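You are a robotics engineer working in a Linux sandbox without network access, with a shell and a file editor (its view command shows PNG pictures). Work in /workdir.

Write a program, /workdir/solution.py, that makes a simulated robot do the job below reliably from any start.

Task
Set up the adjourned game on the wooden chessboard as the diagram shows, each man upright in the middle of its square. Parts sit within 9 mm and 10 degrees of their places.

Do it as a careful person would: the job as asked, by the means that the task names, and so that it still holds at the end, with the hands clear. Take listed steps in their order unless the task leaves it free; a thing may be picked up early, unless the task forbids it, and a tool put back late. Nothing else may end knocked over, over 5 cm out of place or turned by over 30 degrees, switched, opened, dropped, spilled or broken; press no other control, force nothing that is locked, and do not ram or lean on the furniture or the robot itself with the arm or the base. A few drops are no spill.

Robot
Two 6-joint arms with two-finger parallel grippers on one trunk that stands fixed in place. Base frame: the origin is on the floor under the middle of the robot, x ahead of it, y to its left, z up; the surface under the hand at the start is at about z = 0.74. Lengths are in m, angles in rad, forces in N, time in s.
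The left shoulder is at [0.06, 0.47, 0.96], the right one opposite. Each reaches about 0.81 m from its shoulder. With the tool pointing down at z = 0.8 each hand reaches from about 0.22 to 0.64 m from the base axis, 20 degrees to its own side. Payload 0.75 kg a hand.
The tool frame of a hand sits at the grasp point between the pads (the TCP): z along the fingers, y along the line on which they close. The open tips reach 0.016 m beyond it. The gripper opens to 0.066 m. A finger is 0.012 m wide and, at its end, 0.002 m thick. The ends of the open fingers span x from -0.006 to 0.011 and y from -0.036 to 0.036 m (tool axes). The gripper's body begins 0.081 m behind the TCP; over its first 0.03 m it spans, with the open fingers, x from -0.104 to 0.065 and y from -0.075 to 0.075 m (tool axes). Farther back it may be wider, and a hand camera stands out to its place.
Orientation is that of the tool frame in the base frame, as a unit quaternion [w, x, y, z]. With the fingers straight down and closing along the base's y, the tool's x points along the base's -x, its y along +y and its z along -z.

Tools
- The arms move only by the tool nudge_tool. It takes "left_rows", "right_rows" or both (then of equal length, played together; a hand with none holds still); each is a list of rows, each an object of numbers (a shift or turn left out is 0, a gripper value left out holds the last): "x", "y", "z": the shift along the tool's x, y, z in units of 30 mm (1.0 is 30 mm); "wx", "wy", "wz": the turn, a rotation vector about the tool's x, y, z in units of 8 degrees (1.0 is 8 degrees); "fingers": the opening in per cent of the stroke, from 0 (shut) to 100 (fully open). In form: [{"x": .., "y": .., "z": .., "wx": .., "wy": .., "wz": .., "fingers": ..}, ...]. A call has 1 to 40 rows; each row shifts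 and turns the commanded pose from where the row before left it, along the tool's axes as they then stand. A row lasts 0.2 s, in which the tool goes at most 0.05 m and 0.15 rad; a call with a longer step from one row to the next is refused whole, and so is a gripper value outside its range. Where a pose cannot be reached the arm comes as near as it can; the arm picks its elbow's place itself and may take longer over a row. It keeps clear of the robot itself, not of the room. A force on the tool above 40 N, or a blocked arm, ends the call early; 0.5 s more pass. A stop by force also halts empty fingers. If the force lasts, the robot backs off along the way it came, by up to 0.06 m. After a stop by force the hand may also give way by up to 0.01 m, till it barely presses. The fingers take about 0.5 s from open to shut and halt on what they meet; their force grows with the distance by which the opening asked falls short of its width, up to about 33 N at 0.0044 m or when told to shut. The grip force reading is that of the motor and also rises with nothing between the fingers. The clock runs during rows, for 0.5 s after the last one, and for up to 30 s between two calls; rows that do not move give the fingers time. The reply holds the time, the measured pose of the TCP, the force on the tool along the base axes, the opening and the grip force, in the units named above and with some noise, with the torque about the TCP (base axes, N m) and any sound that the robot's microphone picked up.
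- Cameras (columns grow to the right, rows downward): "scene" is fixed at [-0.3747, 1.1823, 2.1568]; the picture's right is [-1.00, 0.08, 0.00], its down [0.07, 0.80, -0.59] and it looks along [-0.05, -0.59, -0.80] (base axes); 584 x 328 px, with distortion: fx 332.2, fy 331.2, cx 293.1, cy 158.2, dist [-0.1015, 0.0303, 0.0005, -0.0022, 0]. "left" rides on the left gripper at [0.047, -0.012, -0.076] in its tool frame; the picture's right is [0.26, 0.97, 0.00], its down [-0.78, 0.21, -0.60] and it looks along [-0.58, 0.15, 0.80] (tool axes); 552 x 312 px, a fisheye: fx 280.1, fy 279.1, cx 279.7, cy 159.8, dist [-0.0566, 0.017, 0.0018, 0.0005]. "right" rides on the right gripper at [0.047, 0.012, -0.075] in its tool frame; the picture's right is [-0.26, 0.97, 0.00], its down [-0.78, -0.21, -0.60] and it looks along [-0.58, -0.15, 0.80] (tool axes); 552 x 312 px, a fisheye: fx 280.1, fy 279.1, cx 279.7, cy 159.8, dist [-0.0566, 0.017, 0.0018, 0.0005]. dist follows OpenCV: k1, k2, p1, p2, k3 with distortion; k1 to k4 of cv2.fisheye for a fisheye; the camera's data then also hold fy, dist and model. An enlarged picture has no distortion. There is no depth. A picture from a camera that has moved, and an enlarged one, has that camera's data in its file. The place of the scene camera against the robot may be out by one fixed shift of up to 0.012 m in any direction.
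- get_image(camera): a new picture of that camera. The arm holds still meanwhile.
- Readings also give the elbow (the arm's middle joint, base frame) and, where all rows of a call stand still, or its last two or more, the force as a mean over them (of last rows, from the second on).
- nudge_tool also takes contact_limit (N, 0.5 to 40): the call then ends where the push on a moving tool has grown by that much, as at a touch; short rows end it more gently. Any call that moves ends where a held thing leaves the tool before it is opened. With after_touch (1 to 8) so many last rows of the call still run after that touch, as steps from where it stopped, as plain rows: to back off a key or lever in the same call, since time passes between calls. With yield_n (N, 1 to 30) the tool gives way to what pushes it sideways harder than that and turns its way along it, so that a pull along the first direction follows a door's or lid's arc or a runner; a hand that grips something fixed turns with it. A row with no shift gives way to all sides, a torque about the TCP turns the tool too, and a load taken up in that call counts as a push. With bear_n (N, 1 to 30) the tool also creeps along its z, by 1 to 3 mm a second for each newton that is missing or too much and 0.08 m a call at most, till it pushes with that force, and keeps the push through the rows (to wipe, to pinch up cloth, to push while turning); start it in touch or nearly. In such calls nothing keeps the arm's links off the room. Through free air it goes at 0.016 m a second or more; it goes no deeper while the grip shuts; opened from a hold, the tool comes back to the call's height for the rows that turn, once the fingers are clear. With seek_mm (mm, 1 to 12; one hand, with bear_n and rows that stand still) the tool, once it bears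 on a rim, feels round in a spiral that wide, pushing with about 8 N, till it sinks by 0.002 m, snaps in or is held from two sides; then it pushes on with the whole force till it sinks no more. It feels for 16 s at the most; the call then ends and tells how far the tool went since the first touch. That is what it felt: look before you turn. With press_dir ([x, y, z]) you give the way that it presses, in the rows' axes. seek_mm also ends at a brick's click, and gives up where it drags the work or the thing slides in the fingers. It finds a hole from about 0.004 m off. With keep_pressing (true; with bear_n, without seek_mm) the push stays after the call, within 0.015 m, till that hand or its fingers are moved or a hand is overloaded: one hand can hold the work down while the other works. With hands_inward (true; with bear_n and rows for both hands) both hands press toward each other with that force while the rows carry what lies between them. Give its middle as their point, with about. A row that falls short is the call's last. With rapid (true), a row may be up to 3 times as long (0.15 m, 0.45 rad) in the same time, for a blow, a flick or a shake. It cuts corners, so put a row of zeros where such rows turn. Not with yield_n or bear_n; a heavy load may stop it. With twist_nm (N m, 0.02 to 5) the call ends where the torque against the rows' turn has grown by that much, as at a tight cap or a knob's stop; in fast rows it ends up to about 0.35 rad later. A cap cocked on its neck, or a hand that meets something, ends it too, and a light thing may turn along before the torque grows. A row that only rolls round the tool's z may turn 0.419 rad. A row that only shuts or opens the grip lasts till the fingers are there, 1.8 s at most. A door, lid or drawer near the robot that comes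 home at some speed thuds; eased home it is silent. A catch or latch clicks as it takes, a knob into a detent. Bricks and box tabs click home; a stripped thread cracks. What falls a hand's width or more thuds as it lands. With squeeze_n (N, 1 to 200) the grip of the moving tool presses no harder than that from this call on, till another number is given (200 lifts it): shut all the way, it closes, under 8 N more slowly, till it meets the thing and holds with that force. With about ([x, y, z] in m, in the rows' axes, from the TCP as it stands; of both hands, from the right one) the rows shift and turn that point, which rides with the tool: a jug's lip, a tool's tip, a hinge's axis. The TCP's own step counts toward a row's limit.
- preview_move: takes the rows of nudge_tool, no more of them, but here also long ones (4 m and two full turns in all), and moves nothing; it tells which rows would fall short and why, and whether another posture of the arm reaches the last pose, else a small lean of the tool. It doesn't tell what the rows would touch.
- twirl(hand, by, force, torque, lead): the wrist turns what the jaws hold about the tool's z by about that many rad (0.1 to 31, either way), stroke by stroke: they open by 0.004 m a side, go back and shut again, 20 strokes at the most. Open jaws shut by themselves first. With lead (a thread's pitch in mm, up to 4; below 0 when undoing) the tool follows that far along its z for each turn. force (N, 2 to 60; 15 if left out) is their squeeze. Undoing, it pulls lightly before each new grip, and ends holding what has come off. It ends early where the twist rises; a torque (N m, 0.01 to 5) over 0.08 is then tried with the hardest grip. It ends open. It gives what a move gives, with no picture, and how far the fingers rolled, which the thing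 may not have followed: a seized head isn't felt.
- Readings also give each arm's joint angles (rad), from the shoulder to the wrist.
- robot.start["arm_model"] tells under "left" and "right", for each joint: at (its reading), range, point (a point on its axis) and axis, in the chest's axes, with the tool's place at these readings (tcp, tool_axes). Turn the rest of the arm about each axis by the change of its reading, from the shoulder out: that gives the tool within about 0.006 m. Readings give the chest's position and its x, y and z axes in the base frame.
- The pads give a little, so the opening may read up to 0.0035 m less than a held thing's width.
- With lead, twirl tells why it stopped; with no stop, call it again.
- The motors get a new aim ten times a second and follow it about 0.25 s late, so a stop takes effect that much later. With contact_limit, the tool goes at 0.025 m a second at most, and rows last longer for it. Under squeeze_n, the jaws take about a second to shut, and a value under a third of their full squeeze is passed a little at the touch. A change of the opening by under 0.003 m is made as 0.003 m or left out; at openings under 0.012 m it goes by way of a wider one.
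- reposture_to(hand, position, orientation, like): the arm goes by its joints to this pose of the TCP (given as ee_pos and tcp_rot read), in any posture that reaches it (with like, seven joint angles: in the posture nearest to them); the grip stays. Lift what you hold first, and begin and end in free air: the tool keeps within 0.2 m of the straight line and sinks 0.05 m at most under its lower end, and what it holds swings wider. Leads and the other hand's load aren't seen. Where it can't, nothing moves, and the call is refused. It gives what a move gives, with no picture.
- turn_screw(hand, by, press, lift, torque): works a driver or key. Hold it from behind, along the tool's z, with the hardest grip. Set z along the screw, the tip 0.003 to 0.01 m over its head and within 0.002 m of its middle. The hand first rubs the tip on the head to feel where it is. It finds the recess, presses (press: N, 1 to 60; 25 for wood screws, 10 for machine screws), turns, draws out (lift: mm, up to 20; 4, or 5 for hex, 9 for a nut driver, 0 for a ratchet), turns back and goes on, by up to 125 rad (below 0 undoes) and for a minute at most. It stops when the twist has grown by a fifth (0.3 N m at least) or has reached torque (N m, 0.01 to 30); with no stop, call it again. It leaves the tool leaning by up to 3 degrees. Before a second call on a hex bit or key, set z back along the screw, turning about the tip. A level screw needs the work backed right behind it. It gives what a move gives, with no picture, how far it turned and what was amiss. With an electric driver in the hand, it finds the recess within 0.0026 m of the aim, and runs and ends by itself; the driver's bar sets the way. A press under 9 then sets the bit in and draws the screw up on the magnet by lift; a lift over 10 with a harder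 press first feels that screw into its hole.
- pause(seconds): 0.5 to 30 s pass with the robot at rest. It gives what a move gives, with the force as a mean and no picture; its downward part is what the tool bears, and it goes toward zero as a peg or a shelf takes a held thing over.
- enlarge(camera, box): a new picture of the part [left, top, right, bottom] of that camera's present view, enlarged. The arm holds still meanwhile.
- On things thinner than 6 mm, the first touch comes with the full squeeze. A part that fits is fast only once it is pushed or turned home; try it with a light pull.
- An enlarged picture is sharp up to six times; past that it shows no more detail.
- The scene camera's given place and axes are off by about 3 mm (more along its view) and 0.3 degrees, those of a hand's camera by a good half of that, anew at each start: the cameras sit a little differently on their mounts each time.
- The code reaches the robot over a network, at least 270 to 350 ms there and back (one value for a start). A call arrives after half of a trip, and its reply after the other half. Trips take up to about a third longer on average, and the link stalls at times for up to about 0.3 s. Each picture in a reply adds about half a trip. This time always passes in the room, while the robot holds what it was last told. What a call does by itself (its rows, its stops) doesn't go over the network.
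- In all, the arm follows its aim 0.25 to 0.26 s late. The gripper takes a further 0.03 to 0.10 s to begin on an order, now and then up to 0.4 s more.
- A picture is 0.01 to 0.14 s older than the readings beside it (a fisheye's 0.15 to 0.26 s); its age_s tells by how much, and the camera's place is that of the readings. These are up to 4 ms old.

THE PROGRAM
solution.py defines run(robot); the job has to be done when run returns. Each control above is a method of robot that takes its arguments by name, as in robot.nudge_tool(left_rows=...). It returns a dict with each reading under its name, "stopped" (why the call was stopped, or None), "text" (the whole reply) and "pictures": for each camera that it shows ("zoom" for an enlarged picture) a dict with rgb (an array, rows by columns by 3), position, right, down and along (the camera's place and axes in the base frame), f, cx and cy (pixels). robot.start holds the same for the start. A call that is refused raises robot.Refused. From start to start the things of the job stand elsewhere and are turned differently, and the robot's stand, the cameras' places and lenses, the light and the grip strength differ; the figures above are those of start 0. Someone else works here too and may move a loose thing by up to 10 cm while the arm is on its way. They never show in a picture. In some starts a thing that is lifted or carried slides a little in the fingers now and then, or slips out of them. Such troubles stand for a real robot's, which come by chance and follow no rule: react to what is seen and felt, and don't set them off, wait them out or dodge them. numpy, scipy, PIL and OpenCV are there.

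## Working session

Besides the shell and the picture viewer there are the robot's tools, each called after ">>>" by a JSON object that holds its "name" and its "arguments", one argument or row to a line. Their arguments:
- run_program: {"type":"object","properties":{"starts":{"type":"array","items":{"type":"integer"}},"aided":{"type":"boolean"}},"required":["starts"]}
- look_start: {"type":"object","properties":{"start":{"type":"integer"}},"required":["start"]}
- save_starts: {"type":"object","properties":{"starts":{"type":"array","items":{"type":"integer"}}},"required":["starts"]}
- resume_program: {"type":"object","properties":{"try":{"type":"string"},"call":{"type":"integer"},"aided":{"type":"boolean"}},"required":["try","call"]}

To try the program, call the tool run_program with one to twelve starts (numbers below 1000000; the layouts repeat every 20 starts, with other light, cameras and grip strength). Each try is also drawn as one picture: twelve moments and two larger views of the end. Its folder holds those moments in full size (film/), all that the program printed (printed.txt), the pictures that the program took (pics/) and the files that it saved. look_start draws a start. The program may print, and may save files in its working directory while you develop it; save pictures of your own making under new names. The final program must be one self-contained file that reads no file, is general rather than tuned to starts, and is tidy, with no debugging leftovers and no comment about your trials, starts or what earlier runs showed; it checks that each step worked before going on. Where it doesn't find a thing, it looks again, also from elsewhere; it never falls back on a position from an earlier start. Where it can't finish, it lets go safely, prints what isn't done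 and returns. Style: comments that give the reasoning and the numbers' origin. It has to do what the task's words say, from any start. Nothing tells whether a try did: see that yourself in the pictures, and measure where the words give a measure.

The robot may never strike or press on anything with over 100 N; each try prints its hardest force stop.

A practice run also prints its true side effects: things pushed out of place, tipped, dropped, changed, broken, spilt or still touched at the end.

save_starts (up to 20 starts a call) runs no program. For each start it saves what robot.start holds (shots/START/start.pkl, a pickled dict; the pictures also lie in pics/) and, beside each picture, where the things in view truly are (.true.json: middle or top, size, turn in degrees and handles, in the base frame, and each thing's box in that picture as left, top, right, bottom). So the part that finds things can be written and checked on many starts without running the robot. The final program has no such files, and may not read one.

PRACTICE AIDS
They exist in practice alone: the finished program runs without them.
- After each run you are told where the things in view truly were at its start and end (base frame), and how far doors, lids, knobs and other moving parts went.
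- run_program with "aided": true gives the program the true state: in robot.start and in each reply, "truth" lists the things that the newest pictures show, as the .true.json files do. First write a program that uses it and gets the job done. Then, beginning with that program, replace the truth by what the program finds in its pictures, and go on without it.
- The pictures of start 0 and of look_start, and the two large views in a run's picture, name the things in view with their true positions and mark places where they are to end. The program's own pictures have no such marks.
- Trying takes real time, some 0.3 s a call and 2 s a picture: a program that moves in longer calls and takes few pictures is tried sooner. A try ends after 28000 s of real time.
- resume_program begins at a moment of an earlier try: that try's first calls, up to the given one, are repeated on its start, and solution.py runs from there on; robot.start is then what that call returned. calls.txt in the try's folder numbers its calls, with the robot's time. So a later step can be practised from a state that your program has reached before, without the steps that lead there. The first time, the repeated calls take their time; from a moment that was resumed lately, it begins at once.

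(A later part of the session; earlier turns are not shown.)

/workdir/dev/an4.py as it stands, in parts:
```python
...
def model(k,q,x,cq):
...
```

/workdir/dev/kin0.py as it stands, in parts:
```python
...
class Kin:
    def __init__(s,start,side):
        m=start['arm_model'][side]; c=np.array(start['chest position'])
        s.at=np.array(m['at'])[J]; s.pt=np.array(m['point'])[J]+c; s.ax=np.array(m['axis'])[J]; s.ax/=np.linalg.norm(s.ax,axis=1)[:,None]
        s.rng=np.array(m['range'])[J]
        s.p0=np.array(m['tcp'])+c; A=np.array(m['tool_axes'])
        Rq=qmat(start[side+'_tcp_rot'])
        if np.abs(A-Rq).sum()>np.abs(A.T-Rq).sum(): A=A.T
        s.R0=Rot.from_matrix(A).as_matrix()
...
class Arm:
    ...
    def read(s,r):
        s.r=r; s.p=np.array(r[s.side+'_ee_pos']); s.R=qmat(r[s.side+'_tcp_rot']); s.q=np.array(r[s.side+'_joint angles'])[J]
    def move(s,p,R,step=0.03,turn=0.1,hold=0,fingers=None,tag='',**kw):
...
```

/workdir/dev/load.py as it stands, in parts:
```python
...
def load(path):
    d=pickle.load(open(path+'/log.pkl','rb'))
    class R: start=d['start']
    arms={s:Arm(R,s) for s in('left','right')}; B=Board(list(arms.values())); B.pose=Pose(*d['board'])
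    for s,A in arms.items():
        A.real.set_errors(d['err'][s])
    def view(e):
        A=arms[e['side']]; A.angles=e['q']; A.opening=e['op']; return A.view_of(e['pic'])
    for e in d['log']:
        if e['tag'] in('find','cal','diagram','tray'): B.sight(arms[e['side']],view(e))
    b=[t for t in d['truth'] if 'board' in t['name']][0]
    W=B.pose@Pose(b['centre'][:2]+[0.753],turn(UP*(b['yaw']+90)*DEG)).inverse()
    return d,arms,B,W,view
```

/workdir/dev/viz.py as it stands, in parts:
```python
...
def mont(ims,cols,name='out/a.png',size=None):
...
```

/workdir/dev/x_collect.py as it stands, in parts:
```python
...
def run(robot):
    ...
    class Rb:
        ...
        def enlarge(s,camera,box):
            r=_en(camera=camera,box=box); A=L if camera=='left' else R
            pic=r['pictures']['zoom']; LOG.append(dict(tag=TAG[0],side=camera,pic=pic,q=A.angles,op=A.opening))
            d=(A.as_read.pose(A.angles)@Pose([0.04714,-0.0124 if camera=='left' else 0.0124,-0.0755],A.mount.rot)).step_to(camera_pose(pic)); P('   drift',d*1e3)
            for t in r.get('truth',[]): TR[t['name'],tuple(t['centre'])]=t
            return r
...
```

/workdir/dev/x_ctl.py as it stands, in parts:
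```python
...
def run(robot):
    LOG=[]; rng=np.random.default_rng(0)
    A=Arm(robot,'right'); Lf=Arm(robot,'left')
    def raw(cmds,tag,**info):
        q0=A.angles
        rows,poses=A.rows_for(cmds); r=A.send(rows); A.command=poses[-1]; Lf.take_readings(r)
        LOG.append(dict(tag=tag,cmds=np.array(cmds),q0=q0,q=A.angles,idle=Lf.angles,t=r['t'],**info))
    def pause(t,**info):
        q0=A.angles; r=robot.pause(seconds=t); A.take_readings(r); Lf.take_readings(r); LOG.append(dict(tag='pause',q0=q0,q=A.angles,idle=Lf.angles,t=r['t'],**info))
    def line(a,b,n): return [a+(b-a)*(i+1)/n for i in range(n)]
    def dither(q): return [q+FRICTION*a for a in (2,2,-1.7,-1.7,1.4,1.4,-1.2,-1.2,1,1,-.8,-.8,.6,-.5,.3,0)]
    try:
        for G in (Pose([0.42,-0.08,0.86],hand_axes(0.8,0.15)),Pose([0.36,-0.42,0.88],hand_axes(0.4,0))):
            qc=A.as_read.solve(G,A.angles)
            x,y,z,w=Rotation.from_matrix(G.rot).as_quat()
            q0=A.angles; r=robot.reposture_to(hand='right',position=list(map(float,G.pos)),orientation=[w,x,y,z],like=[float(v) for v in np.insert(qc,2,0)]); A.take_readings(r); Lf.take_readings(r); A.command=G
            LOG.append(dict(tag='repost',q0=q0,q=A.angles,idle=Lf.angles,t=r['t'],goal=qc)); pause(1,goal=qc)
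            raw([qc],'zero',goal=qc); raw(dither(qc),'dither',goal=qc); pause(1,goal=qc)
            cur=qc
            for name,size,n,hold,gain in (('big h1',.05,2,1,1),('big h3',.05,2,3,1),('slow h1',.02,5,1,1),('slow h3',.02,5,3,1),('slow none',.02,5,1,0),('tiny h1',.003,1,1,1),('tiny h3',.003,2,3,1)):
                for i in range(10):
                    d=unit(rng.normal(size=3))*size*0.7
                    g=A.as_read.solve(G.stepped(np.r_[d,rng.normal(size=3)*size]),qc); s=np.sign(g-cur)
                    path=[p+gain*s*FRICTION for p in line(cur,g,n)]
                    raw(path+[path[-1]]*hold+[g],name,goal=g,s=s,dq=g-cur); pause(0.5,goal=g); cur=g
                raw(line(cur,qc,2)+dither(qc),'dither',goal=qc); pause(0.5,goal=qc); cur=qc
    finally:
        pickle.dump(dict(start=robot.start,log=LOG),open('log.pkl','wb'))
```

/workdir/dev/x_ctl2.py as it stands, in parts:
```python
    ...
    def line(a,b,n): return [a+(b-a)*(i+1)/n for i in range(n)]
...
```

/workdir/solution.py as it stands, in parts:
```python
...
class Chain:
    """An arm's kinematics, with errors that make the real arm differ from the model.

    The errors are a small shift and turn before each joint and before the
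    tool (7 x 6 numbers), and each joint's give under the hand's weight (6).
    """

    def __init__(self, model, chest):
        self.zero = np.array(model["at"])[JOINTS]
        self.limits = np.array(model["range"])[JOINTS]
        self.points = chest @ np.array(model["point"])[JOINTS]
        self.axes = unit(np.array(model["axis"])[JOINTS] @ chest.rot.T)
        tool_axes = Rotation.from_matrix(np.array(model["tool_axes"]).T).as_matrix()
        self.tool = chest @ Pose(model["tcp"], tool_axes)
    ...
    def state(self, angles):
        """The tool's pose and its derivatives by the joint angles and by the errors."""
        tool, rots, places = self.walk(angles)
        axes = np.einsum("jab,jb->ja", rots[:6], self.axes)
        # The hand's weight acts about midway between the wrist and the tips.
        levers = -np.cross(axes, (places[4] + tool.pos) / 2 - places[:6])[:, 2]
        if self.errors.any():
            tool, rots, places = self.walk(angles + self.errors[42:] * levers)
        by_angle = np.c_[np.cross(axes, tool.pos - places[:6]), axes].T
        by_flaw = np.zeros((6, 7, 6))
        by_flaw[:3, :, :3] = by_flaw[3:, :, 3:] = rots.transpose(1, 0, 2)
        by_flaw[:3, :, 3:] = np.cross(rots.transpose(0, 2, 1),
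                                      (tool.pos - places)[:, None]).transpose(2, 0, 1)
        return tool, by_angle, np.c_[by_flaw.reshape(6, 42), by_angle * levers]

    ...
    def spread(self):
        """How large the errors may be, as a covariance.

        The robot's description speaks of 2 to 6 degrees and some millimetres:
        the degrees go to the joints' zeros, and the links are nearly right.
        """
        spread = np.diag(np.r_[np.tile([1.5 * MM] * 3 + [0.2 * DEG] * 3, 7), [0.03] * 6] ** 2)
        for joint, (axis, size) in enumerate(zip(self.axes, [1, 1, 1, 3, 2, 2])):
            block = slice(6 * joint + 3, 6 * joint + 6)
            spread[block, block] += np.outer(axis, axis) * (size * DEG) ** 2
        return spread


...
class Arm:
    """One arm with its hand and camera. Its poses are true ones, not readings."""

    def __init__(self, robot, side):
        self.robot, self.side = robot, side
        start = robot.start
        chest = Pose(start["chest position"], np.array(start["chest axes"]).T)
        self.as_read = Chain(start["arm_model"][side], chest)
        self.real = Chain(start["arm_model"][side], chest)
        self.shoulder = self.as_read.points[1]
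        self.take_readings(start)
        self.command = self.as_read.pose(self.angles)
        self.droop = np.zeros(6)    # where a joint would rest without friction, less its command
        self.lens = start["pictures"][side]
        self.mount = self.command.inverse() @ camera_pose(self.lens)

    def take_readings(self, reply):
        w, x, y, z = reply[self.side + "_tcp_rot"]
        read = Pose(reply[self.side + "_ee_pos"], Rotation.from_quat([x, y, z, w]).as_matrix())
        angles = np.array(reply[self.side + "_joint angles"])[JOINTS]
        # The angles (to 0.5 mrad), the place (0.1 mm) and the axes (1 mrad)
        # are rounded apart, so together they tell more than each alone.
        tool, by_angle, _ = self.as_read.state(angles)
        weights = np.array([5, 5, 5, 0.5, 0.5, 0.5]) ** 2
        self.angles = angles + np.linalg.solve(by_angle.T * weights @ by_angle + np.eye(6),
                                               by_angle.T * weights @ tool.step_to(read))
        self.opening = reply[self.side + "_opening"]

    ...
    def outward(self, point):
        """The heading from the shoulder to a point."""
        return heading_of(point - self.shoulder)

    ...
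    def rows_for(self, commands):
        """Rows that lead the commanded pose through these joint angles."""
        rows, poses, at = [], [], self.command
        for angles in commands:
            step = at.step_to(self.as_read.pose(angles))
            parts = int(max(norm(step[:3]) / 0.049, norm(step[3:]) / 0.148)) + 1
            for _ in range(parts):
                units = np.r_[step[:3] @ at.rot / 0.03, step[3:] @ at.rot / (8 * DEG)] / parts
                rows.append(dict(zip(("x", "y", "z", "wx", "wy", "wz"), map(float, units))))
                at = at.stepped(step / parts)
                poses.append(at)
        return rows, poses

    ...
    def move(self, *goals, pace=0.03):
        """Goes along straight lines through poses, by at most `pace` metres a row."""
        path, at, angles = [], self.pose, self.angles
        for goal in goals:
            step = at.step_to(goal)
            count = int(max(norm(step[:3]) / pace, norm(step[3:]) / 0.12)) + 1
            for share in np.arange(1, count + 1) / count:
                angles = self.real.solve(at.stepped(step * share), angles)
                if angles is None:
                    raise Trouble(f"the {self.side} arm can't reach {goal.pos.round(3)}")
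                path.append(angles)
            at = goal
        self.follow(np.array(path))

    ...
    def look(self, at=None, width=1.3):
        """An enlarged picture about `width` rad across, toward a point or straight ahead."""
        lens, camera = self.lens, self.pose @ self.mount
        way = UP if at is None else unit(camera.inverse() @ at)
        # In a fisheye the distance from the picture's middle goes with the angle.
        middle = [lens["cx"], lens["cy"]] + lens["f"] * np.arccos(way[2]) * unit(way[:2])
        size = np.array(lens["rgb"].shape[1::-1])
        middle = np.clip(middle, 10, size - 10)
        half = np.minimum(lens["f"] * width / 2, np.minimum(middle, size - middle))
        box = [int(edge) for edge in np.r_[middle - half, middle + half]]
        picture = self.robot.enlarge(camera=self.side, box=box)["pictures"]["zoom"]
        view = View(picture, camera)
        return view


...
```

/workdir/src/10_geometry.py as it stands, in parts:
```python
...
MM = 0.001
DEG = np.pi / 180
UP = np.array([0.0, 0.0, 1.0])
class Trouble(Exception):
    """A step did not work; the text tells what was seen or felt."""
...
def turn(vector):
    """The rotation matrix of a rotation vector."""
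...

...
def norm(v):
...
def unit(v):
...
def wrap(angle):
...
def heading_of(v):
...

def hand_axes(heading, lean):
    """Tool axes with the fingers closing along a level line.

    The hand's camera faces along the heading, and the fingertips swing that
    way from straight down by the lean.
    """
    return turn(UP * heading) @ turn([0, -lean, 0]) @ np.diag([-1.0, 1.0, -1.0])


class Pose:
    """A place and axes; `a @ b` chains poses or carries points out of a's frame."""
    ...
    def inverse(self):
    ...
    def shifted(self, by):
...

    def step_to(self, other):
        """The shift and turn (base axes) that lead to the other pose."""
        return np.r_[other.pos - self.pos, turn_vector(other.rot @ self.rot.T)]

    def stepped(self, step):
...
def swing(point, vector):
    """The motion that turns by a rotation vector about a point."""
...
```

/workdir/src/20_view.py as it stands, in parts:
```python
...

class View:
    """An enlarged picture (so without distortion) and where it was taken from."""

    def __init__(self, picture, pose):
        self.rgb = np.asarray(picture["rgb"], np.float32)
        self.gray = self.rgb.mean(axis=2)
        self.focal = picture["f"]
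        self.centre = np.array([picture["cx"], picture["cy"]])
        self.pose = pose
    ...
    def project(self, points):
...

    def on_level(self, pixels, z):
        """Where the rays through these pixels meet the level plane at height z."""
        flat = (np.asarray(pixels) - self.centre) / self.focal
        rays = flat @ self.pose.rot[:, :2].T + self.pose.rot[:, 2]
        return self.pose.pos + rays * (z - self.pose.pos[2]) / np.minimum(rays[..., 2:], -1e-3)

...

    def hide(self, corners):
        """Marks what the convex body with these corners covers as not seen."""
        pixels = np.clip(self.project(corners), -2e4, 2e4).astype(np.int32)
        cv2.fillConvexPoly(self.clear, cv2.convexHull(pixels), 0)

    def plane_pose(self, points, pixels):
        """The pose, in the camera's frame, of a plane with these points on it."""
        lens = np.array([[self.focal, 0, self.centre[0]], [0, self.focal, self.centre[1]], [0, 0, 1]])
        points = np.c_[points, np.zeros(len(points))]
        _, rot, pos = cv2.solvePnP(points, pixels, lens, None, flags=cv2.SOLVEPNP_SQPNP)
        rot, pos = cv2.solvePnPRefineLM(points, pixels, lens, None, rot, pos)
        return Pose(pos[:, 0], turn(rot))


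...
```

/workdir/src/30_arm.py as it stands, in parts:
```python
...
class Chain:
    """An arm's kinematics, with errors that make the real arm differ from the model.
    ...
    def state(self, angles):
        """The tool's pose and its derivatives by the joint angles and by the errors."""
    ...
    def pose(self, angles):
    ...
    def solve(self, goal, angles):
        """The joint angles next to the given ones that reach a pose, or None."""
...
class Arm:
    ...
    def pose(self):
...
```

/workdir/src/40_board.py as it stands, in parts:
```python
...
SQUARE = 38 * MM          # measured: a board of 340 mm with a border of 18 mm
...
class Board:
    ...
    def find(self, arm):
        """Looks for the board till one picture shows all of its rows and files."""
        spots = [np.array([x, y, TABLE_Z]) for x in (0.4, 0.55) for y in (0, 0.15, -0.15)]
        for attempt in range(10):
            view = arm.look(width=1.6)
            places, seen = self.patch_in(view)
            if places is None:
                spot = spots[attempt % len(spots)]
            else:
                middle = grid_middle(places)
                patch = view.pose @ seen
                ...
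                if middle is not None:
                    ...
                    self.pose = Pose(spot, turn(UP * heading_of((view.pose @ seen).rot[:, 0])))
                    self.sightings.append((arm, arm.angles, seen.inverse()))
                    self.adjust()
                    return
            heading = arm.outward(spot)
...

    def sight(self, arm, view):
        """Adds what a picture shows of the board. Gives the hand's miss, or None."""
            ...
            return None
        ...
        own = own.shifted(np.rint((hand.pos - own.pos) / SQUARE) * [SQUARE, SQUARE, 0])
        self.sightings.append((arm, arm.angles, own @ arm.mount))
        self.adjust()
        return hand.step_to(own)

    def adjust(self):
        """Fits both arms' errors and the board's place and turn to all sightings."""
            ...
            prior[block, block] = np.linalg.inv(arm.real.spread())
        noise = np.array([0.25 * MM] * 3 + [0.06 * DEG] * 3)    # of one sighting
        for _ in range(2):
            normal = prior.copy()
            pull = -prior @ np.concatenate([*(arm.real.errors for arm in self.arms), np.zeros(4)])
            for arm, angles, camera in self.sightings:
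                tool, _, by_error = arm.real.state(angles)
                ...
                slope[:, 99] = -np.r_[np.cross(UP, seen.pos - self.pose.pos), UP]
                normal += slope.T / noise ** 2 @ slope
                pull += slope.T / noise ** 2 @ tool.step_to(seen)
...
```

View /workdir/out/a.png

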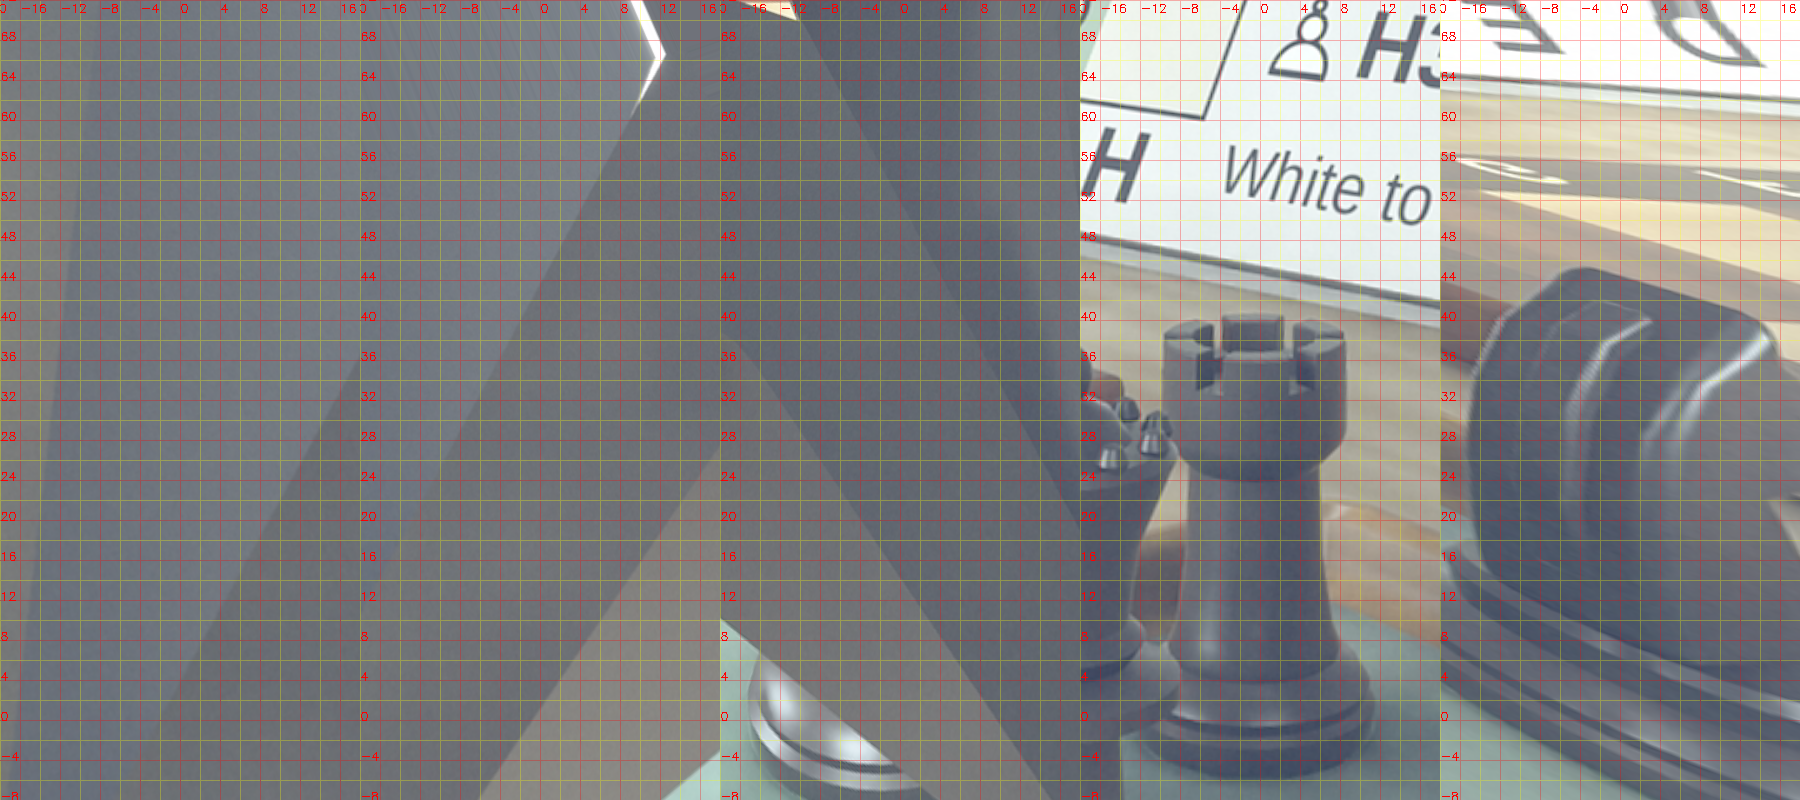

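```bash
cd /workdir && cat > dev/an12.py <<'E'
exec(open('dev/load.py').read())
def mk(link,rot):
    def spread(self):
        s=np.tile([link * MM] * 3 + [rot * DEG] * 3, 7); s[:3]=3*MM; s[3:6]=.3*DEG; s[36:39]=3*MM; s[39:42]=.3*DEG
        spread = np.diag(np.r_[s, [0.03] * 6] ** 2)
        for joint, (axis, size) in enumerate(zip(self.axes, [1, 1, 1, 3, 2, 2])):
            block = slice(6 * joint + 3, 6 * joint + 6)
            spread[block, block] += np.outer(axis, axis) * (size * DEG) ** 2
        return spread
    return spread
ims=[]
for s in (1,14,15,10):
    Chain.spread=mk(0.1,0.03)
    d,arms,B,W,view=load(f'runs/005_start{s}')
    for side,A in arms.items():
        res=np.array([A.real.pose(q).step_to(B.pose@c@A.mount.inverse()) for a,q,c in B.sightings if a is A])
        if not len(res): continue
        e=A.real.errors; m=e[36:39]@A.real.tool.rot; r=e[39:42]@A.real.tool.rot
        print(s,side,'mount',m*1e3,np.degrees(r)*10,'told shift in tool',A.told_shift@A.real.tool.rot*1e3,'res',res.std(0)*1e4,'give',e[42:]*1e3,'base',e[:3]*1e3)
        e0=[e for e in d['log'] if e['tag']=='fingers' and e['side']==side][0]
        v=view(e0); im=e0['pic']['rgb'].copy(); im=cv2.resize(im,None,fx=4,fy=4,interpolation=cv2.INTER_CUBIC)
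        for M,c in ((A.mount,(255,0,0)),(Pose(m,turn(r))@A.mount,(0,255,0))):
            v.pose=M
            for sg in (-1,1):
                p=(v.project(np.array([[x*MM,sg*e0['op']/2,0.016] for x in(-1.3,8.3)]))+.5)*4
                cv2.line(im,tuple(p[0].astype(int)),tuple(p[1].astype(int)),c,1)
        ims.append(im[760:1120,860:1360])
mont(ims,4)
E
python3 dev/an12.py
```

```text
1 left mount [-1.5 -0.4  3.3] [-1.2 -0.5 -0.3] told shift in tool [ 0.5 -1.2 -0.4] res [  2.7   2.2   1.9  10.4   7.9   6.8] give [ 6.2  4.1 -5.4 29.3 16.0 -0.0] base [ 1.0  0.5  1.1]
1 right mount [-0.1  1.6  0.6] [-2.2  1.4 -0.1] told shift in tool [-0.6 -0.3 -0.8] res [ 1.4  0.8  1.2  3.4  5.9  2.2] give [  1.0  -0.9  -0.9 -10.1 -12.1   0.2] base [-1.0 -0.5 -1.1]
14 left mount [ 0.7  0.4 -2.5] [-2.4 -0.7  0.4] told shift in tool [-0.9 -0.7 -0.7] res [ 1.5  2.3  2.7  8.1  8.5  5.4] give [ -0.3   9.9 -15.8  -4.4   3.9  -0.0] base [-0.7 -0.5 -0.4]
14 right mount [ 3.2  0.3 -0.4] [ 1.4 -1.0 -0.3] told shift in tool [-0.3  1.0 -0.7] res [ 1.6  1.6  1.6  6.1  4.6  4.0] give [-0.2  2.5 -4.9 -1.2 -8.4  0.0] base [ 0.7  0.5  0.4]
15 left mount [-0.0  0.4  0.4] [ 0.9 -1.6  0.8] told shift in tool [ 1.5 -0.4 -0.7] res [ 10.8   9.5   8.1  15.5  14.3  24.9] give [ 25.8   0.7 -58.1  23.5 -16.1  -0.5] base [-0.8 -0.5  0.5]
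15 right mount [ 2.4  1.2 -3.6] [-0.5  1.2  0.2] told shift in tool [-0.2 -1.1 -0.9] res [  2.3   2.7   2.5  11.2   8.1   7.3] give [ -1.6   2.5   2.3 -20.6 -31.6   0.2] base [ 0.8  0.5 -0.5]
10 left mount [ 1.5  0.0 -1.7] [-0.0  3.4  1.0] told shift in tool [-0.9  0.4 -1.1] res [  1.8   2.2   3.0   9.0  10.5   4.7] give [ 0.2 -1.5 -9.9  8.8 17.5  0.0] base [ 0.0 -0.0 -0.0]
```

View /workdir/out/a.png

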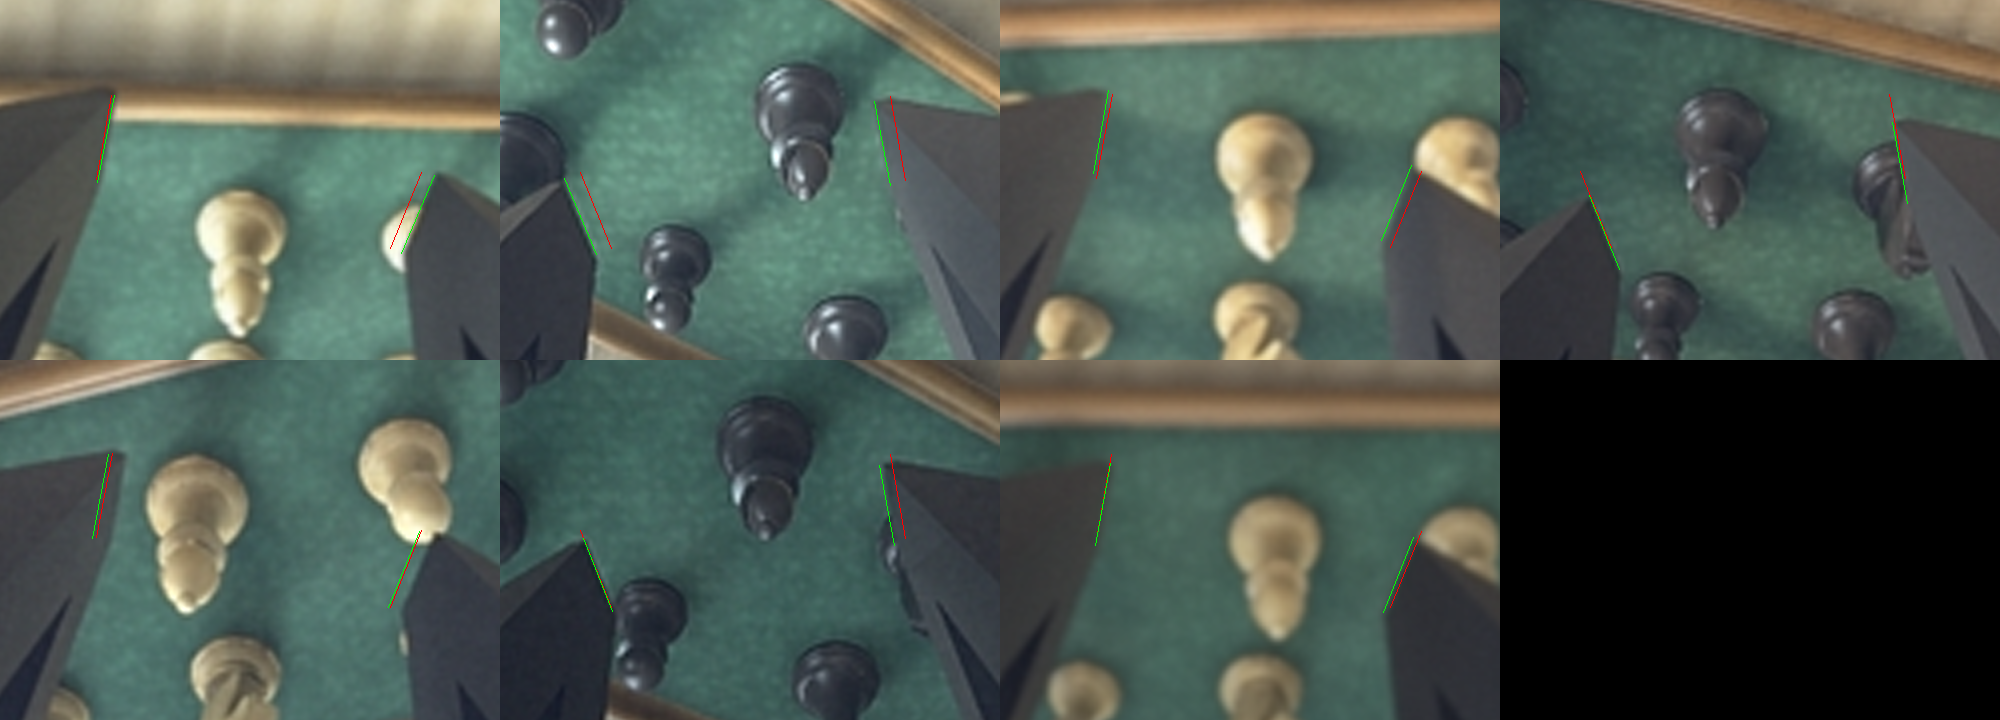

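```bash
cd /workdir && python3 - <<'E'
import re
p='src/20_view.py'; s=open(p).read()
s=s.replace('''    def on_level(self, pixels, z):''','''    def slopes(self, points, about):
        """How the points' pixels change as they shift, and turn about a point: n x 2 x 6."""
        small, ways = 1e-5, np.eye(3)[:, None]
        changes = np.r_[ways + 0 * points, np.cross(ways, points - about)]
        return (self.project(points + small * changes) - self.project(points)).transpose(1, 2, 0) / small

    def on_level(self, pixels, z):''')
open(p,'w').write(s)
p='src/40_board.py'; s=open(p).read()
s=s.replace('''                    self.sightings.append((arm, arm.angles, seen.inverse()))
                    self.adjust()
''','''                    self.sight(arm, view)
''')
s=s.replace('''        self.sightings.append((arm, arm.angles, own @ arm.mount))
''','''        # Crossings are good to about 0.2 px, and the joints' readings to 0.4 mrad.
        crossings = view.pose @ seen @ np.c_[places * SQUARE, np.zeros(len(places))]
        slopes = view.slopes(crossings, arm.pose.pos).reshape(-1, 6) / PX
        by_angle = arm.real.state(arm.angles)[1] * QN
        doubt = np.linalg.inv(slopes.T @ slopes) + by_angle @ by_angle.T
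        self.sightings.append((arm, arm.angles, own @ arm.mount, np.linalg.inv(doubt)))
''')
s=s.replace('''        noise = np.array([0.25 * MM] * 3 + [0.06 * DEG] * 3)    # of one sighting
''','').replace('for arm, angles, camera in self','for arm, angles, camera, weight in self').replace('slope.T / noise ** 2 @','slope.T @ weight @')
open(p,'w').write(s)
E
cat > dev/an13.py <<'E'
exec(open('dev/an12.py').read().split('ims=[]')[0])
PX=.2;QN=4e-4
for s in (1,14,15,10):
    Chain.spread=mk(0.1,0.03)
    d,arms,B,W,view=load(f'runs/005_start{s}')
    for side,A in arms.items():
        res=[(A.real.pose(q).step_to(B.pose@c@A.mount.inverse()),w,q) for a,q,c,w in B.sightings if a is A]
        if not len(res): continue
        e=A.real.errors; m=e[36:39]@A.real.tool.rot; r=e[39:42]@A.real.tool.rot
        print(s,side,'mount',m*1e3,np.degrees(r)*10,'give',e[42:]*1e3,'base',e[:6]*1e3,'chi',np.array([r@w@r for r,w,q in res]))
        for r,w,q in res:
            if r@w@r>20: print('    ',r*1e3,np.linalg.solve(A.real.state(q)[1],r)*1e3,np.sqrt(np.diag(np.linalg.inv(w)))*1e3)
E
python3 dev/an13.py
```

```text
1 left mount [-1.4 -0.4  2.8] [-1.2 -0.6 -0.3] give [ 3.2  4.6 -7.8 24.0 -0.2 -0.0] base [ 1.0  0.5  0.5 -4.5  8.2 25.2] chi [  2.8   1.8   1.2   1.2   1.1   3.8   3.2   1.0   1.0   0.9  10.0   2.4]
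1 right mount [-0.2  1.6  1.3] [-2.3  1.5 -0.1] give [ 0.7 -0.4 -1.8 -5.2  2.9  0.4] base [-1.0 -0.5 -0.4 -1.7  1.0 11.1] chi [ 1.2  0.4  1.1  1.4  1.1  0.3  0.8  0.7  0.7  0.8  0.8]
14 left mount [ 0.8  0.7 -2.0] [-2.1 -0.7  0.4] give [ -0.4   8.5 -15.5  -3.5   2.1  -0.1] base [ -0.6  -0.5  -0.3   2.1  -3.4 -17.7] chi [ 2.2  4.2  2.0  2.2  3.3  3.3  1.5  1.7  1.2  1.1  2.0  2.7]
14 right mount [ 3.0  0.3 -0.3] [ 1.3 -1.0 -0.3] give [-0.3  1.3 -4.0  0.4 -5.7  0.0] base [ 0.6  0.5  0.3 -0.9 -6.5 -6.5] chi [ 0.6  1.4  1.3  1.1  2.0  1.2  3.6  2.8  0.8  1.0  2.1]
15 left mount [ 0.1 -0.2 -2.6] [-0.2 -0.7  0.8] give [   3.6    2.5  -56.4  -45.0 -141.9    0.5] base [ -0.2  -0.6  -1.1   1.8   5.0 -18.4] chi [ 226.8   32.7    8.4   18.2   66.2   14.4   74.6    6.8   13.2   42.4   32.2   35.4]
     [-3.4  3.3 -2.5 -5.9 -4.8  3.6] [   2.0 -173.8  349.9    7.5 -182.9   21.2] [ 0.5  0.4  0.3  1.5  1.8  0.7]
     [ 0.2 -0.6  0.4 -4.0 -1.1 -0.7] [-0.3 -0.9 -0.1  0.9 -3.1 -1.0] [ 0.4  0.3  0.4  1.3  1.5  0.7]
     [-0.4  1.3  0.5  1.2  5.9 -0.9] [ -3.6  -4.3   1.6  22.3   6.1 -23.2] [ 0.2  0.2  0.3  0.9  0.9  0.7]
     [ 1.3 -0.4 -0.0  0.3 -3.3  0.1] [-0.9  2.8 -5.2 -3.4  1.9 -0.2] [ 0.2  0.2  0.3  1.1  0.7  0.7]
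     [ 0.8  0.5 -1.5  1.0  2.3 -3.4] [-3.6  0.4  3.8  3.2 -4.7 -6.4] [ 0.4  0.4  0.4  1.5  1.4  0.9]
     [ 0.5 -0.3 -0.7 -0.4  0.7 -4.3] [-1.5  1.3  0.1  2.2 -3.2 -5.4] [ 1.1  0.7  0.7  2.6  4.7  1.4]
     [ 0.3 -0.5  0.8  0.2 -4.1  1.3] [ 1.9 -1.8 -0.4 -2.4 -1.3  4.4] [ 0.3  0.2  0.3  0.9  0.9  0.9]
15 right mount [ 2.3  1.1 -3.2] [-0.5  1.5  0.2] give [  0.3   3.8   3.1 -24.7 -15.0   0.1] base [  0.2   0.6   1.1   3.9  -2.5 -10.2] chi [  7.3   6.6   5.3  14.7   3.3   1.8   9.7   3.6   1.0   6.4   3.1]
10 left mount [ 1.8  0.2 -2.0] [-0.1  3.3  1.0] give [-0.6 -1.4 -2.0 -1.9  8.0 -0.1] base [-0.0  0.0  0.0 -0.7 -0.7  0.1] chi [ 3.8  1.3  1.0  1.9  2.9  1.7  3.5  2.0  0.6  0.7  1.9  3.1  1.3]
```

```bash
cd /workdir && python3 - <<'E'
p='src/10_geometry.py'; s=open(p).read()
s=s.replace('''def hand_axes(''','''def angle_about(axis, a, b):
    """The turn about an axis that brings a into line with b."""
    return np.arctan2(np.linalg.det([axis, a, b]), a @ b - (axis @ a) * (axis @ b))


def hand_axes(''')
s=s.replace('''    def step_to(self, other):''','''    def spun(self, angle):
        return Pose(self.pos, self.rot @ turn(UP * angle))

    def step_to(self, other):''')
open(p,'w').write(s)
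E
cat > src/30_arm.py <<'E'
# ---------------------------------------------------------------------------
# The hand's shape (tool axes)
# ---------------------------------------------------------------------------

STROKE = 66 * MM
CAMERA_AT = np.array([47.15, 12.4, -75.55]) * MM    # the right one's; the left is its mirror
PAD = np.array([3.4, 0, 11.5]) * MM                 # the middle of the fingertips' grip
# A finger, measured in its camera's pictures. Each line has z, the span in x,
# and the span in y counted from the tip's inner face.
FINGER = np.array([[-81, -32, 32, 0, 42],
                   [-53, -26, 26, 6, 29],
                   [-20, -13, 17, 4.4, 14.5],
                   [0, -6, 12, 2, 6.5],
                   [16, -1.3, 8.3, 0, 2]]) * MM
# The gripper's body as the robot's description gives it, drawn out to the wrist.
BODY = np.array([[-104, -75, -200], [65, 75, -81]]) * MM


def box_corners(low, high):
    return np.array(list(itertools.product(*zip(low, high))))


def finger_corners(opening, side):
    """The four corners of each of a finger's cross-sections."""
    return np.array([[(x, side * (opening / 2 + y), line[0]) for x in line[1:3] for y in line[3:]]
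                     for line in FINGER])


def gap_to_hand(points, opening):
    """How near points in the tool's frame come to the fingers or the body."""
    x, y, z = points.T
    y = np.abs(y) - opening / 2
    low, high, inner, outer = (np.interp(z, FINGER[:, 0], edge) for edge in FINGER.T[1:])
    finger = np.c_[np.maximum(low - x, x - high), np.maximum(inner - y, y - outer), z - FINGER[-1, 0]]
    body = np.maximum(BODY[0] - points, points - BODY[1])
    return norm(np.maximum([finger, body], 0)).min(initial=1)


# ---------------------------------------------------------------------------
# The arms
# ---------------------------------------------------------------------------

JOINTS = [0, 1, 3, 4, 5, 6]    # the third of the seven listed joints is fixed

# Measured by bringing each joint to one command from either side: it sags
# in step with its load, and friction stops it short by FRICTION (rad) and a
# share that grows with the load. Loads are counted as levers, in metres.
FRICTION = np.array([5, 3, 3, 2, 1, 5]) / 1000
FRICTION_BY_LOAD = 0.0155
SAG_BY_LOAD = 0.029


class Stopped(Trouble):
    """The robot ended a move early."""


class Chain:
    """An arm's kinematics, with errors that make the real arm differ from the model.

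    The errors are a small shift and turn before each joint and of the
    camera's mount (7 x 6 numbers), and each joint's give under its load (6).
    """

    def __init__(self, model, chest):
        self.zero = np.array(model["at"])[JOINTS]
        self.limits = np.array(model["range"])[JOINTS]
        self.points = chest @ np.array(model["point"])[JOINTS]
        self.axes = unit(np.array(model["axis"])[JOINTS] @ chest.rot.T)
        tool_axes = Rotation.from_matrix(np.array(model["tool_axes"]).T).as_matrix()
        self.tool = chest @ Pose(model["tcp"], tool_axes)
        self.set_errors(np.zeros(48))

    def set_errors(self, errors):
        self.errors = errors
        *self.flaws, last = (swing(point, error[3:]).shifted(error[:3]) for point, error
                             in zip([*self.points, self.tool.pos], errors[:42].reshape(7, 6)))
        self.mount_flaw = self.tool.inverse() @ last @ self.tool

    def spread(self):
        """How large the errors may be, as a covariance.

        The robot's description speaks of 2 to 6 degrees and some millimetres:
        the degrees go to the joints' zeros, the millimetres to the arm's foot
        and the camera's mount, and the links between are nearly right.
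        """
        loose, tight = np.repeat([3 * MM, 0.3 * DEG], 3), np.repeat([0.1 * MM, 0.03 * DEG], 3)
        spread = np.diag(np.r_[loose, np.tile(tight, 5), loose, [0.02] * 6] ** 2)
        for joint, (axis, size) in enumerate(zip(self.axes, [1, 1, 1, 3, 2, 2])):
            block = slice(6 * joint + 3, 6 * joint + 6)
            spread[block, block] += np.outer(axis, axis) * (size * DEG) ** 2
        return spread

    def walk(self, angles):
        """The tool's pose; the turn and place of each joint and the tool; the joints' axes."""
        frame, rots, places = Pose(), [], []
        for flaw, point, axis, angle in zip(self.flaws, self.points, self.axes, angles - self.zero):
            frame = frame @ flaw
            rots.append(frame.rot)
            places.append(frame @ point)
            frame = frame @ swing(point, axis * angle)
        tool = frame @ self.tool
        axes = np.einsum("jab,jb->ja", rots, self.axes)
        return tool, np.array([*rots, frame.rot]), np.array([*places, tool.pos]), axes

    def loads(self, angles):
        """Each joint's lever to the hand's weight; the shoulder bears the elbow's too."""
        tool, _, places, axes = self.walk(angles)
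        levers = (places[4] + tool.pos) / 2 - places[:6]
        levers[1] += places[2] - places[1]
        return axes[:, 1] * levers[:, 0] - axes[:, 0] * levers[:, 1]

    def state(self, angles):
        """The tool's pose and its derivatives by the joint angles and by the errors."""
        loads = self.loads(angles)
        tool, rots, places, axes = self.walk(angles + self.errors[42:] * loads)
        by_angle = np.c_[np.cross(axes, tool.pos - places[:6]), axes].T
        by_flaw = np.zeros((6, 7, 6))
        by_flaw[:3, :, :3] = by_flaw[3:, :, 3:] = rots.transpose(1, 0, 2)
        by_flaw[:3, :, 3:] = np.cross(rots.transpose(0, 2, 1),
                                      (tool.pos - places)[:, None]).transpose(2, 0, 1)
        return tool, by_angle, np.c_[by_flaw.reshape(6, 42), by_angle * loads]

    def pose(self, angles):
        return self.walk(angles + self.errors[42:] * self.loads(angles))[0]

    def drawn_to(self, angles, pose, by_place, by_axes):
        """Joint angles between the given ones and those of a pose, weighted against 1."""
        tool, by_angle, _ = self.state(angles)
        weighted = by_angle.T * np.repeat([by_place, by_axes], 3) ** 2
        return angles + np.linalg.solve(weighted @ by_angle + np.eye(6), weighted @ tool.step_to(pose))

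    def posture(self, goal, bend=0.3):
        """The flawless arm's joint angles at a pose, elbow up, or None.

        Elbow and wrist have to keep a bend (rad): where they are straight, a
        small step of the hand takes a wide swing of the joints.
        """
        axes, (shoulder, elbow, wrist) = self.axes, self.points[[1, 2, 4]]
        motion = goal @ self.tool.inverse()
        upper, fore, reach = elbow - shoulder, wrist - elbow, motion @ wrist - shoulder
        stretch = (reach @ reach - upper @ upper - fore @ fore) / (2 * norm(upper) * norm(fore))
        if abs(stretch) > np.cos(bend):
            return None
        by = np.zeros(6)
        by[0] = angle_about(axes[0], wrist - shoulder, reach)
        by[2] = np.arccos(stretch) - angle_about(axes[2], upper, fore)
        by[1] = angle_about(axes[1], upper + turn(axes[2] * by[2]) @ fore, reach @ turn(axes[0] * by[0]))
        rest = turn(-axes[1] * (by[1] + by[2])) @ turn(-axes[0] * by[0]) @ motion.rot
        pitch = np.arccos(np.clip(axes[3] @ rest @ axes[5], -1, 1))
        by[4] = pitch - angle_about(axes[4], axes[3], axes[5])
        by[3] = angle_about(axes[3], turn(axes[4] * by[4]) @ axes[5], rest @ axes[5])
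        by[5] = angle_about(axes[5], turn(axes[3] * by[3]) @ axes[4] @ rest, axes[4])
        angles = wrap(self.zero + by)
        spare = np.minimum(angles - self.limits[:, 0], self.limits[:, 1] - angles).min()
        return angles if pitch > bend and spare > bend / 2 else None


def camera_pose(picture):
    axes = np.c_[picture["right"], picture["down"], picture["along"]]
    return Pose(picture["position"], Rotation.from_matrix(axes).as_matrix())


class Arm:
    """One arm with its hand and camera. Its poses are true ones, not readings."""

    def __init__(self, robot, side):
        self.robot, self.side = robot, side
        self.other = None
        start = robot.start
        chest = Pose(start["chest position"], np.array(start["chest axes"]).T)
        self.as_read = Chain(start["arm_model"][side], chest)
        self.real = Chain(start["arm_model"][side], chest)
        self.shoulder = self.as_read.points[1]
        self.take_readings(start)
        self.command = self.as_read.pose(self.angles)
        # For each joint: how far the robot's command has drifted from ours,
        # its sag by load and a factor on its friction; and their covariance.
        self.drive = np.tile([0, SAG_BY_LOAD, 1], (6, 1))
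        self.drive_doubt = np.tile(np.diag([0.004, 0.01, 0.3]) ** 2, (6, 1, 1))
        self.lens = start["pictures"][side]
        told = camera_pose(self.lens)
        self.told_mount = Pose(CAMERA_AT * [1, -np.sign(self.shoulder[1]), 1],
                               self.as_read.tool.rot.T @ told.rot)
        # The camera's told place is out by one fixed shift along the base axes.
        self.told_shift = told.pos - (self.command @ self.told_mount).pos

    def take_readings(self, reply):
        w, x, y, z = reply[self.side + "_tcp_rot"]
        read = Pose(reply[self.side + "_ee_pos"], Rotation.from_quat([x, y, z, w]).as_matrix())
        angles = np.array(reply[self.side + "_joint angles"])[JOINTS]
        # The angles (to 0.5 mrad), the place (0.1 mm) and the axes (1 mrad)
        # are rounded apart, so together they tell more than each alone.
        self.angles = self.as_read.drawn_to(angles, read, 5, 0.5)
        self.opening = reply[self.side + "_opening"]

    @property
    def pose(self):
        return self.real.pose(self.angles)

    @property
    def mount(self):
        return self.real.mount_flaw @ self.told_mount

    def outward(self, point):
        """The heading from the shoulder to a point."""
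        return heading_of(point - self.shoulder)

    def line(self, start, goal, pace):
        """Joint angles, one set a row, that take the TCP straight to a pose, or None.

        The wrist's joints go evenly, which keeps them from ever being
        straight; the other three keep the TCP on its line.
        """
        end = self.as_read.posture(goal, bend=0.15)
        if end is None:
            return None
        for _ in range(6):
            end = self.real.drawn_to(end, goal, 300, 100)
        first = self.real.pose(start).pos
        count = int(max(norm(goal.pos - first) / pace, np.abs(end - start).max() / 0.12)) + 1
        path = []
        for share in np.arange(1, count + 1) / count:
            angles = start + share * (end - start)
            for _ in range(4):
                tool, by_angle, _ = self.real.state(angles)
                miss = first + share * (goal.pos - first) - tool.pos
                angles[:3] += np.clip(np.linalg.solve(by_angle[:3, :3], miss), -0.3, 0.3)
            if norm(miss) > 2 * MM:
                return None
            path.append(angles)
        return path

    def send(self, rows, **options):
        reply = self.robot.nudge_tool(**{self.side + "_rows": rows}, **options)
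        self.take_readings(reply)
        self.other.take_readings(reply)
        return reply

    def rows_for(self, commands):
        """Rows that lead the commanded pose through these joint angles."""
        rows, at = [], self.command
        for angles in commands:
            step = at.step_to(self.as_read.pose(angles))
            parts = int(max(norm(step[:3]) / 0.049, norm(step[3:]) / 0.148)) + 1
            for _ in range(parts):
                units = np.r_[step[:3] @ at.rot / 0.03, step[3:] @ at.rot / (8 * DEG)] / parts
                rows.append(dict(zip(("x", "y", "z", "wx", "wy", "wz"), map(float, units))))
                at = at.stepped(step / parts)
        return rows

    def drive_terms(self, angles, ways):
        loads = self.as_read.loads(angles)
        return np.c_[np.ones(6), loads, -ways * (FRICTION + FRICTION_BY_LOAD * np.abs(loads))]

    def command_for(self, angles, ways=0):
        """The command that lets joints going these ways (+1, -1) come to rest at these angles."""
        return angles - (self.drive_terms(angles, ways) * self.drive).sum(axis=1)

    def follow(self, path):
        """Goes through joint angles, making up for the joints' sag and friction."""
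        ways = np.clip(np.diff([self.angles, *path], axis=0) / 0.0006, -1, 1)
        commands = [self.command_for(angles, way) for angles, way in zip(path, ways)]
        # One more row lets the joints catch up; the last takes away their
        # lead, so that they don't creep on.
        eased = self.command_for(path[-1])
        rows = self.rows_for([*commands, commands[-1], eased])
        for first in range(0, len(rows), 40):
            why = self.send(rows[first:first + 40])["stopped"]
            if why:
                self.command = self.as_read.pose(self.command_for(self.angles))
                self.drive_doubt[:, 0, 0] += 0.015 ** 2
                raise Stopped(f"the {self.side} arm was stopped: {why}")
        # A Kalman filter learns from where the joints that had to move came
        # to rest. That scatters by 2 mrad, and the command drifts by 0.7 a call.
        self.drive_doubt[:, 0, 0] += 0.0007 ** 2
        terms = self.drive_terms(path[-1], ways[-1])
        for joint in np.flatnonzero(np.abs(ways[-1]) == 1):
            shared = self.drive_doubt[joint] @ terms[joint]
            gain = shared / (terms[joint] @ shared + 0.002 ** 2)
            self.drive[joint] += gain * (self.angles - path[-1])[joint]
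            self.drive_doubt[joint] -= np.outer(gain, shared)
        self.command = self.as_read.pose(eased + self.drive[:, 0])
        self.drive[:, 0] = 0

    def move(self, goal, pace=0.03):
        """Goes straight to a pose, by at most `pace` metres a row."""
        path = self.line(self.angles, goal, pace)
        if path is None:
            raise Trouble(f"the {self.side} arm can't reach {goal.pos.round(3)}")
        self.follow(path)

    def settle(self, goal, within=1.2 * MM):
        """Goes slowly to a pose nearby, and again while the readings show a miss."""
        for _ in range(4):
            if norm(self.pose @ PAD - goal @ PAD) < within:
                return
            self.move(goal, pace=0.008)
        if norm(self.pose @ PAD - goal @ PAD) > within + 3 * MM:
            raise Trouble(f"the {self.side} hand stays short of {goal.pos.round(3)}")

    def set_fingers(self, opening, **options):
        self.send([{"fingers": float(np.clip(100 * opening / STROKE, 0, 100))}], **options)

    def look(self, at=None, width=1.3):
        """An enlarged picture about `width` rad across, toward a point or straight ahead."""
        lens, camera = self.lens, self.pose @ self.mount
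        way = UP if at is None else unit(camera.inverse() @ at)
        # In a fisheye the distance from the picture's middle goes with the angle.
        middle = [lens["cx"], lens["cy"]] + lens["f"] * np.arccos(way[2]) * unit(way[:2])
        size = np.array(lens["rgb"].shape[1::-1])
        middle = np.clip(middle, 10, size - 10)
        half = np.minimum(lens["f"] * width / 2, np.minimum(middle, size - middle))
        box = [int(edge) for edge in np.r_[middle - half, middle + half]]
        return self.view_of(self.robot.enlarge(camera=self.side, box=box)["pictures"]["zoom"])

    def view_of(self, picture):
        # The picture's own pose is a fresher reading of the hand than the last move's.
        told = camera_pose(picture).shifted(-self.told_shift) @ self.told_mount.inverse()
        self.angles = self.as_read.drawn_to(self.angles, told, 20, 20)
        hand = self.pose
        view = View(picture, hand @ self.mount)
        for side in (-1, 1):
            view.hide(hand @ finger_corners(self.opening, side), margin=0.015)
        return view


E
python3 - <<'E'
p='/workdir/src/20_view.py'; s=open(p).read()
a=s.index('    def hide('); b=s.index('    def plane_pose')
s=s[:a]+'''    def hide(self, sections, margin):
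        """Marks what a body covers, and a margin (rad) round it, as not seen."""
        for hull in hulls(np.clip(self.project(sections), -2e4, 2e4)):
            cv2.fillConvexPoly(self.clear, hull, 0)
            cv2.polylines(self.clear, [hull], True, 0, int(2 * margin * self.focal) + 1)

'''+s[b:]
s=s.replace('class View:','''def hulls(sections):
    """The outlines of a body's convex parts, one between each two of its cross-sections."""
    whole = np.rint(sections).astype(np.int32)
    return [cv2.convexHull(whole[i:i + 2].reshape(-1, 2)) for i in range(len(whole) - 1)]


class View:''')
open(p,'w').write(s)
p='/workdir/src/40_board.py'; s=open(p).read()
s=s.replace('/ PX','/ 0.2').replace('* QN','* 0.0004')
s=s.replace('''                normal += slope.T @ weight @ slope
                pull += slope.T @ weight @ tool.step_to(seen)
''','''                miss = tool.step_to(seen)
                # Once the fit has settled, a sighting that stays far off counts less.
                trust = 1 if round_number < 2 else 1 / (1 + miss @ weight @ miss / 20)
                normal += trust * slope.T @ weight @ slope
                pull += trust * slope.T @ weight @ miss
''').replace('for _ in range(2):','for round_number in range(4):')
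open(p,'w').write(s)
p='/workdir/dev/load.py'; s=open(p).read()
s=s.replace("A.real.set_errors(d['err'][s])","A.real.set_errors(d['err'][s]*np.r_[np.ones(42),np.zeros(6)])")
open(p,'w').write(s)
E
cat > dev/an14.py <<'E'
exec(open('dev/load.py').read())
d,arms,B,W,view=load('runs/005_start1')
rng=np.random.default_rng(0)
for A in arms.values():
  for i in range(3):
    q=np.array([.5,.3,1.2,0,1.3,0])+rng.uniform(-1,1,6)*[.5,.3,.5,1.5,.7,2.5]; t=time.time(); r=A.as_read.posture(A.as_read.pose(q)); print((r-q)*1e3,time.time()-t)
ims=[]
for e in [e for e in d['log'] if e['tag']=='fingers'][:8]:
    v=view(e); im=(255*(v.rgb/255)**.6).astype(np.uint8); c,_=cv2.findContours((v.clear>0).astype(np.uint8),cv2.RETR_LIST,1); cv2.drawContours(im,c,-1,(255,0,0)); ims.append(im)
mont(ims,4,size=450)
E
python3 dev/an14.py
```

```text
[-0.3 -0.2  0.1  0.2 -0.2 -0.1] 0.0005295276641845703
[ 0.1 -0.3  0.1  0.0 -0.1  0.2] 0.0004885196685791016
[-0.2 -0.0  0.0 -0.0 -0.2 -0.1] 0.0004069805145263672
[-0.1 -0.0 -0.2  0.0  0.0 -0.2] 0.00039196014404296875
[ 0.2 -0.0 -0.1  0.1 -0.2  0.1] 0.00038051605224609375
[ 0.1  0.3 -0.5 -0.1  0.1  0.2] 0.00039076805114746094
```

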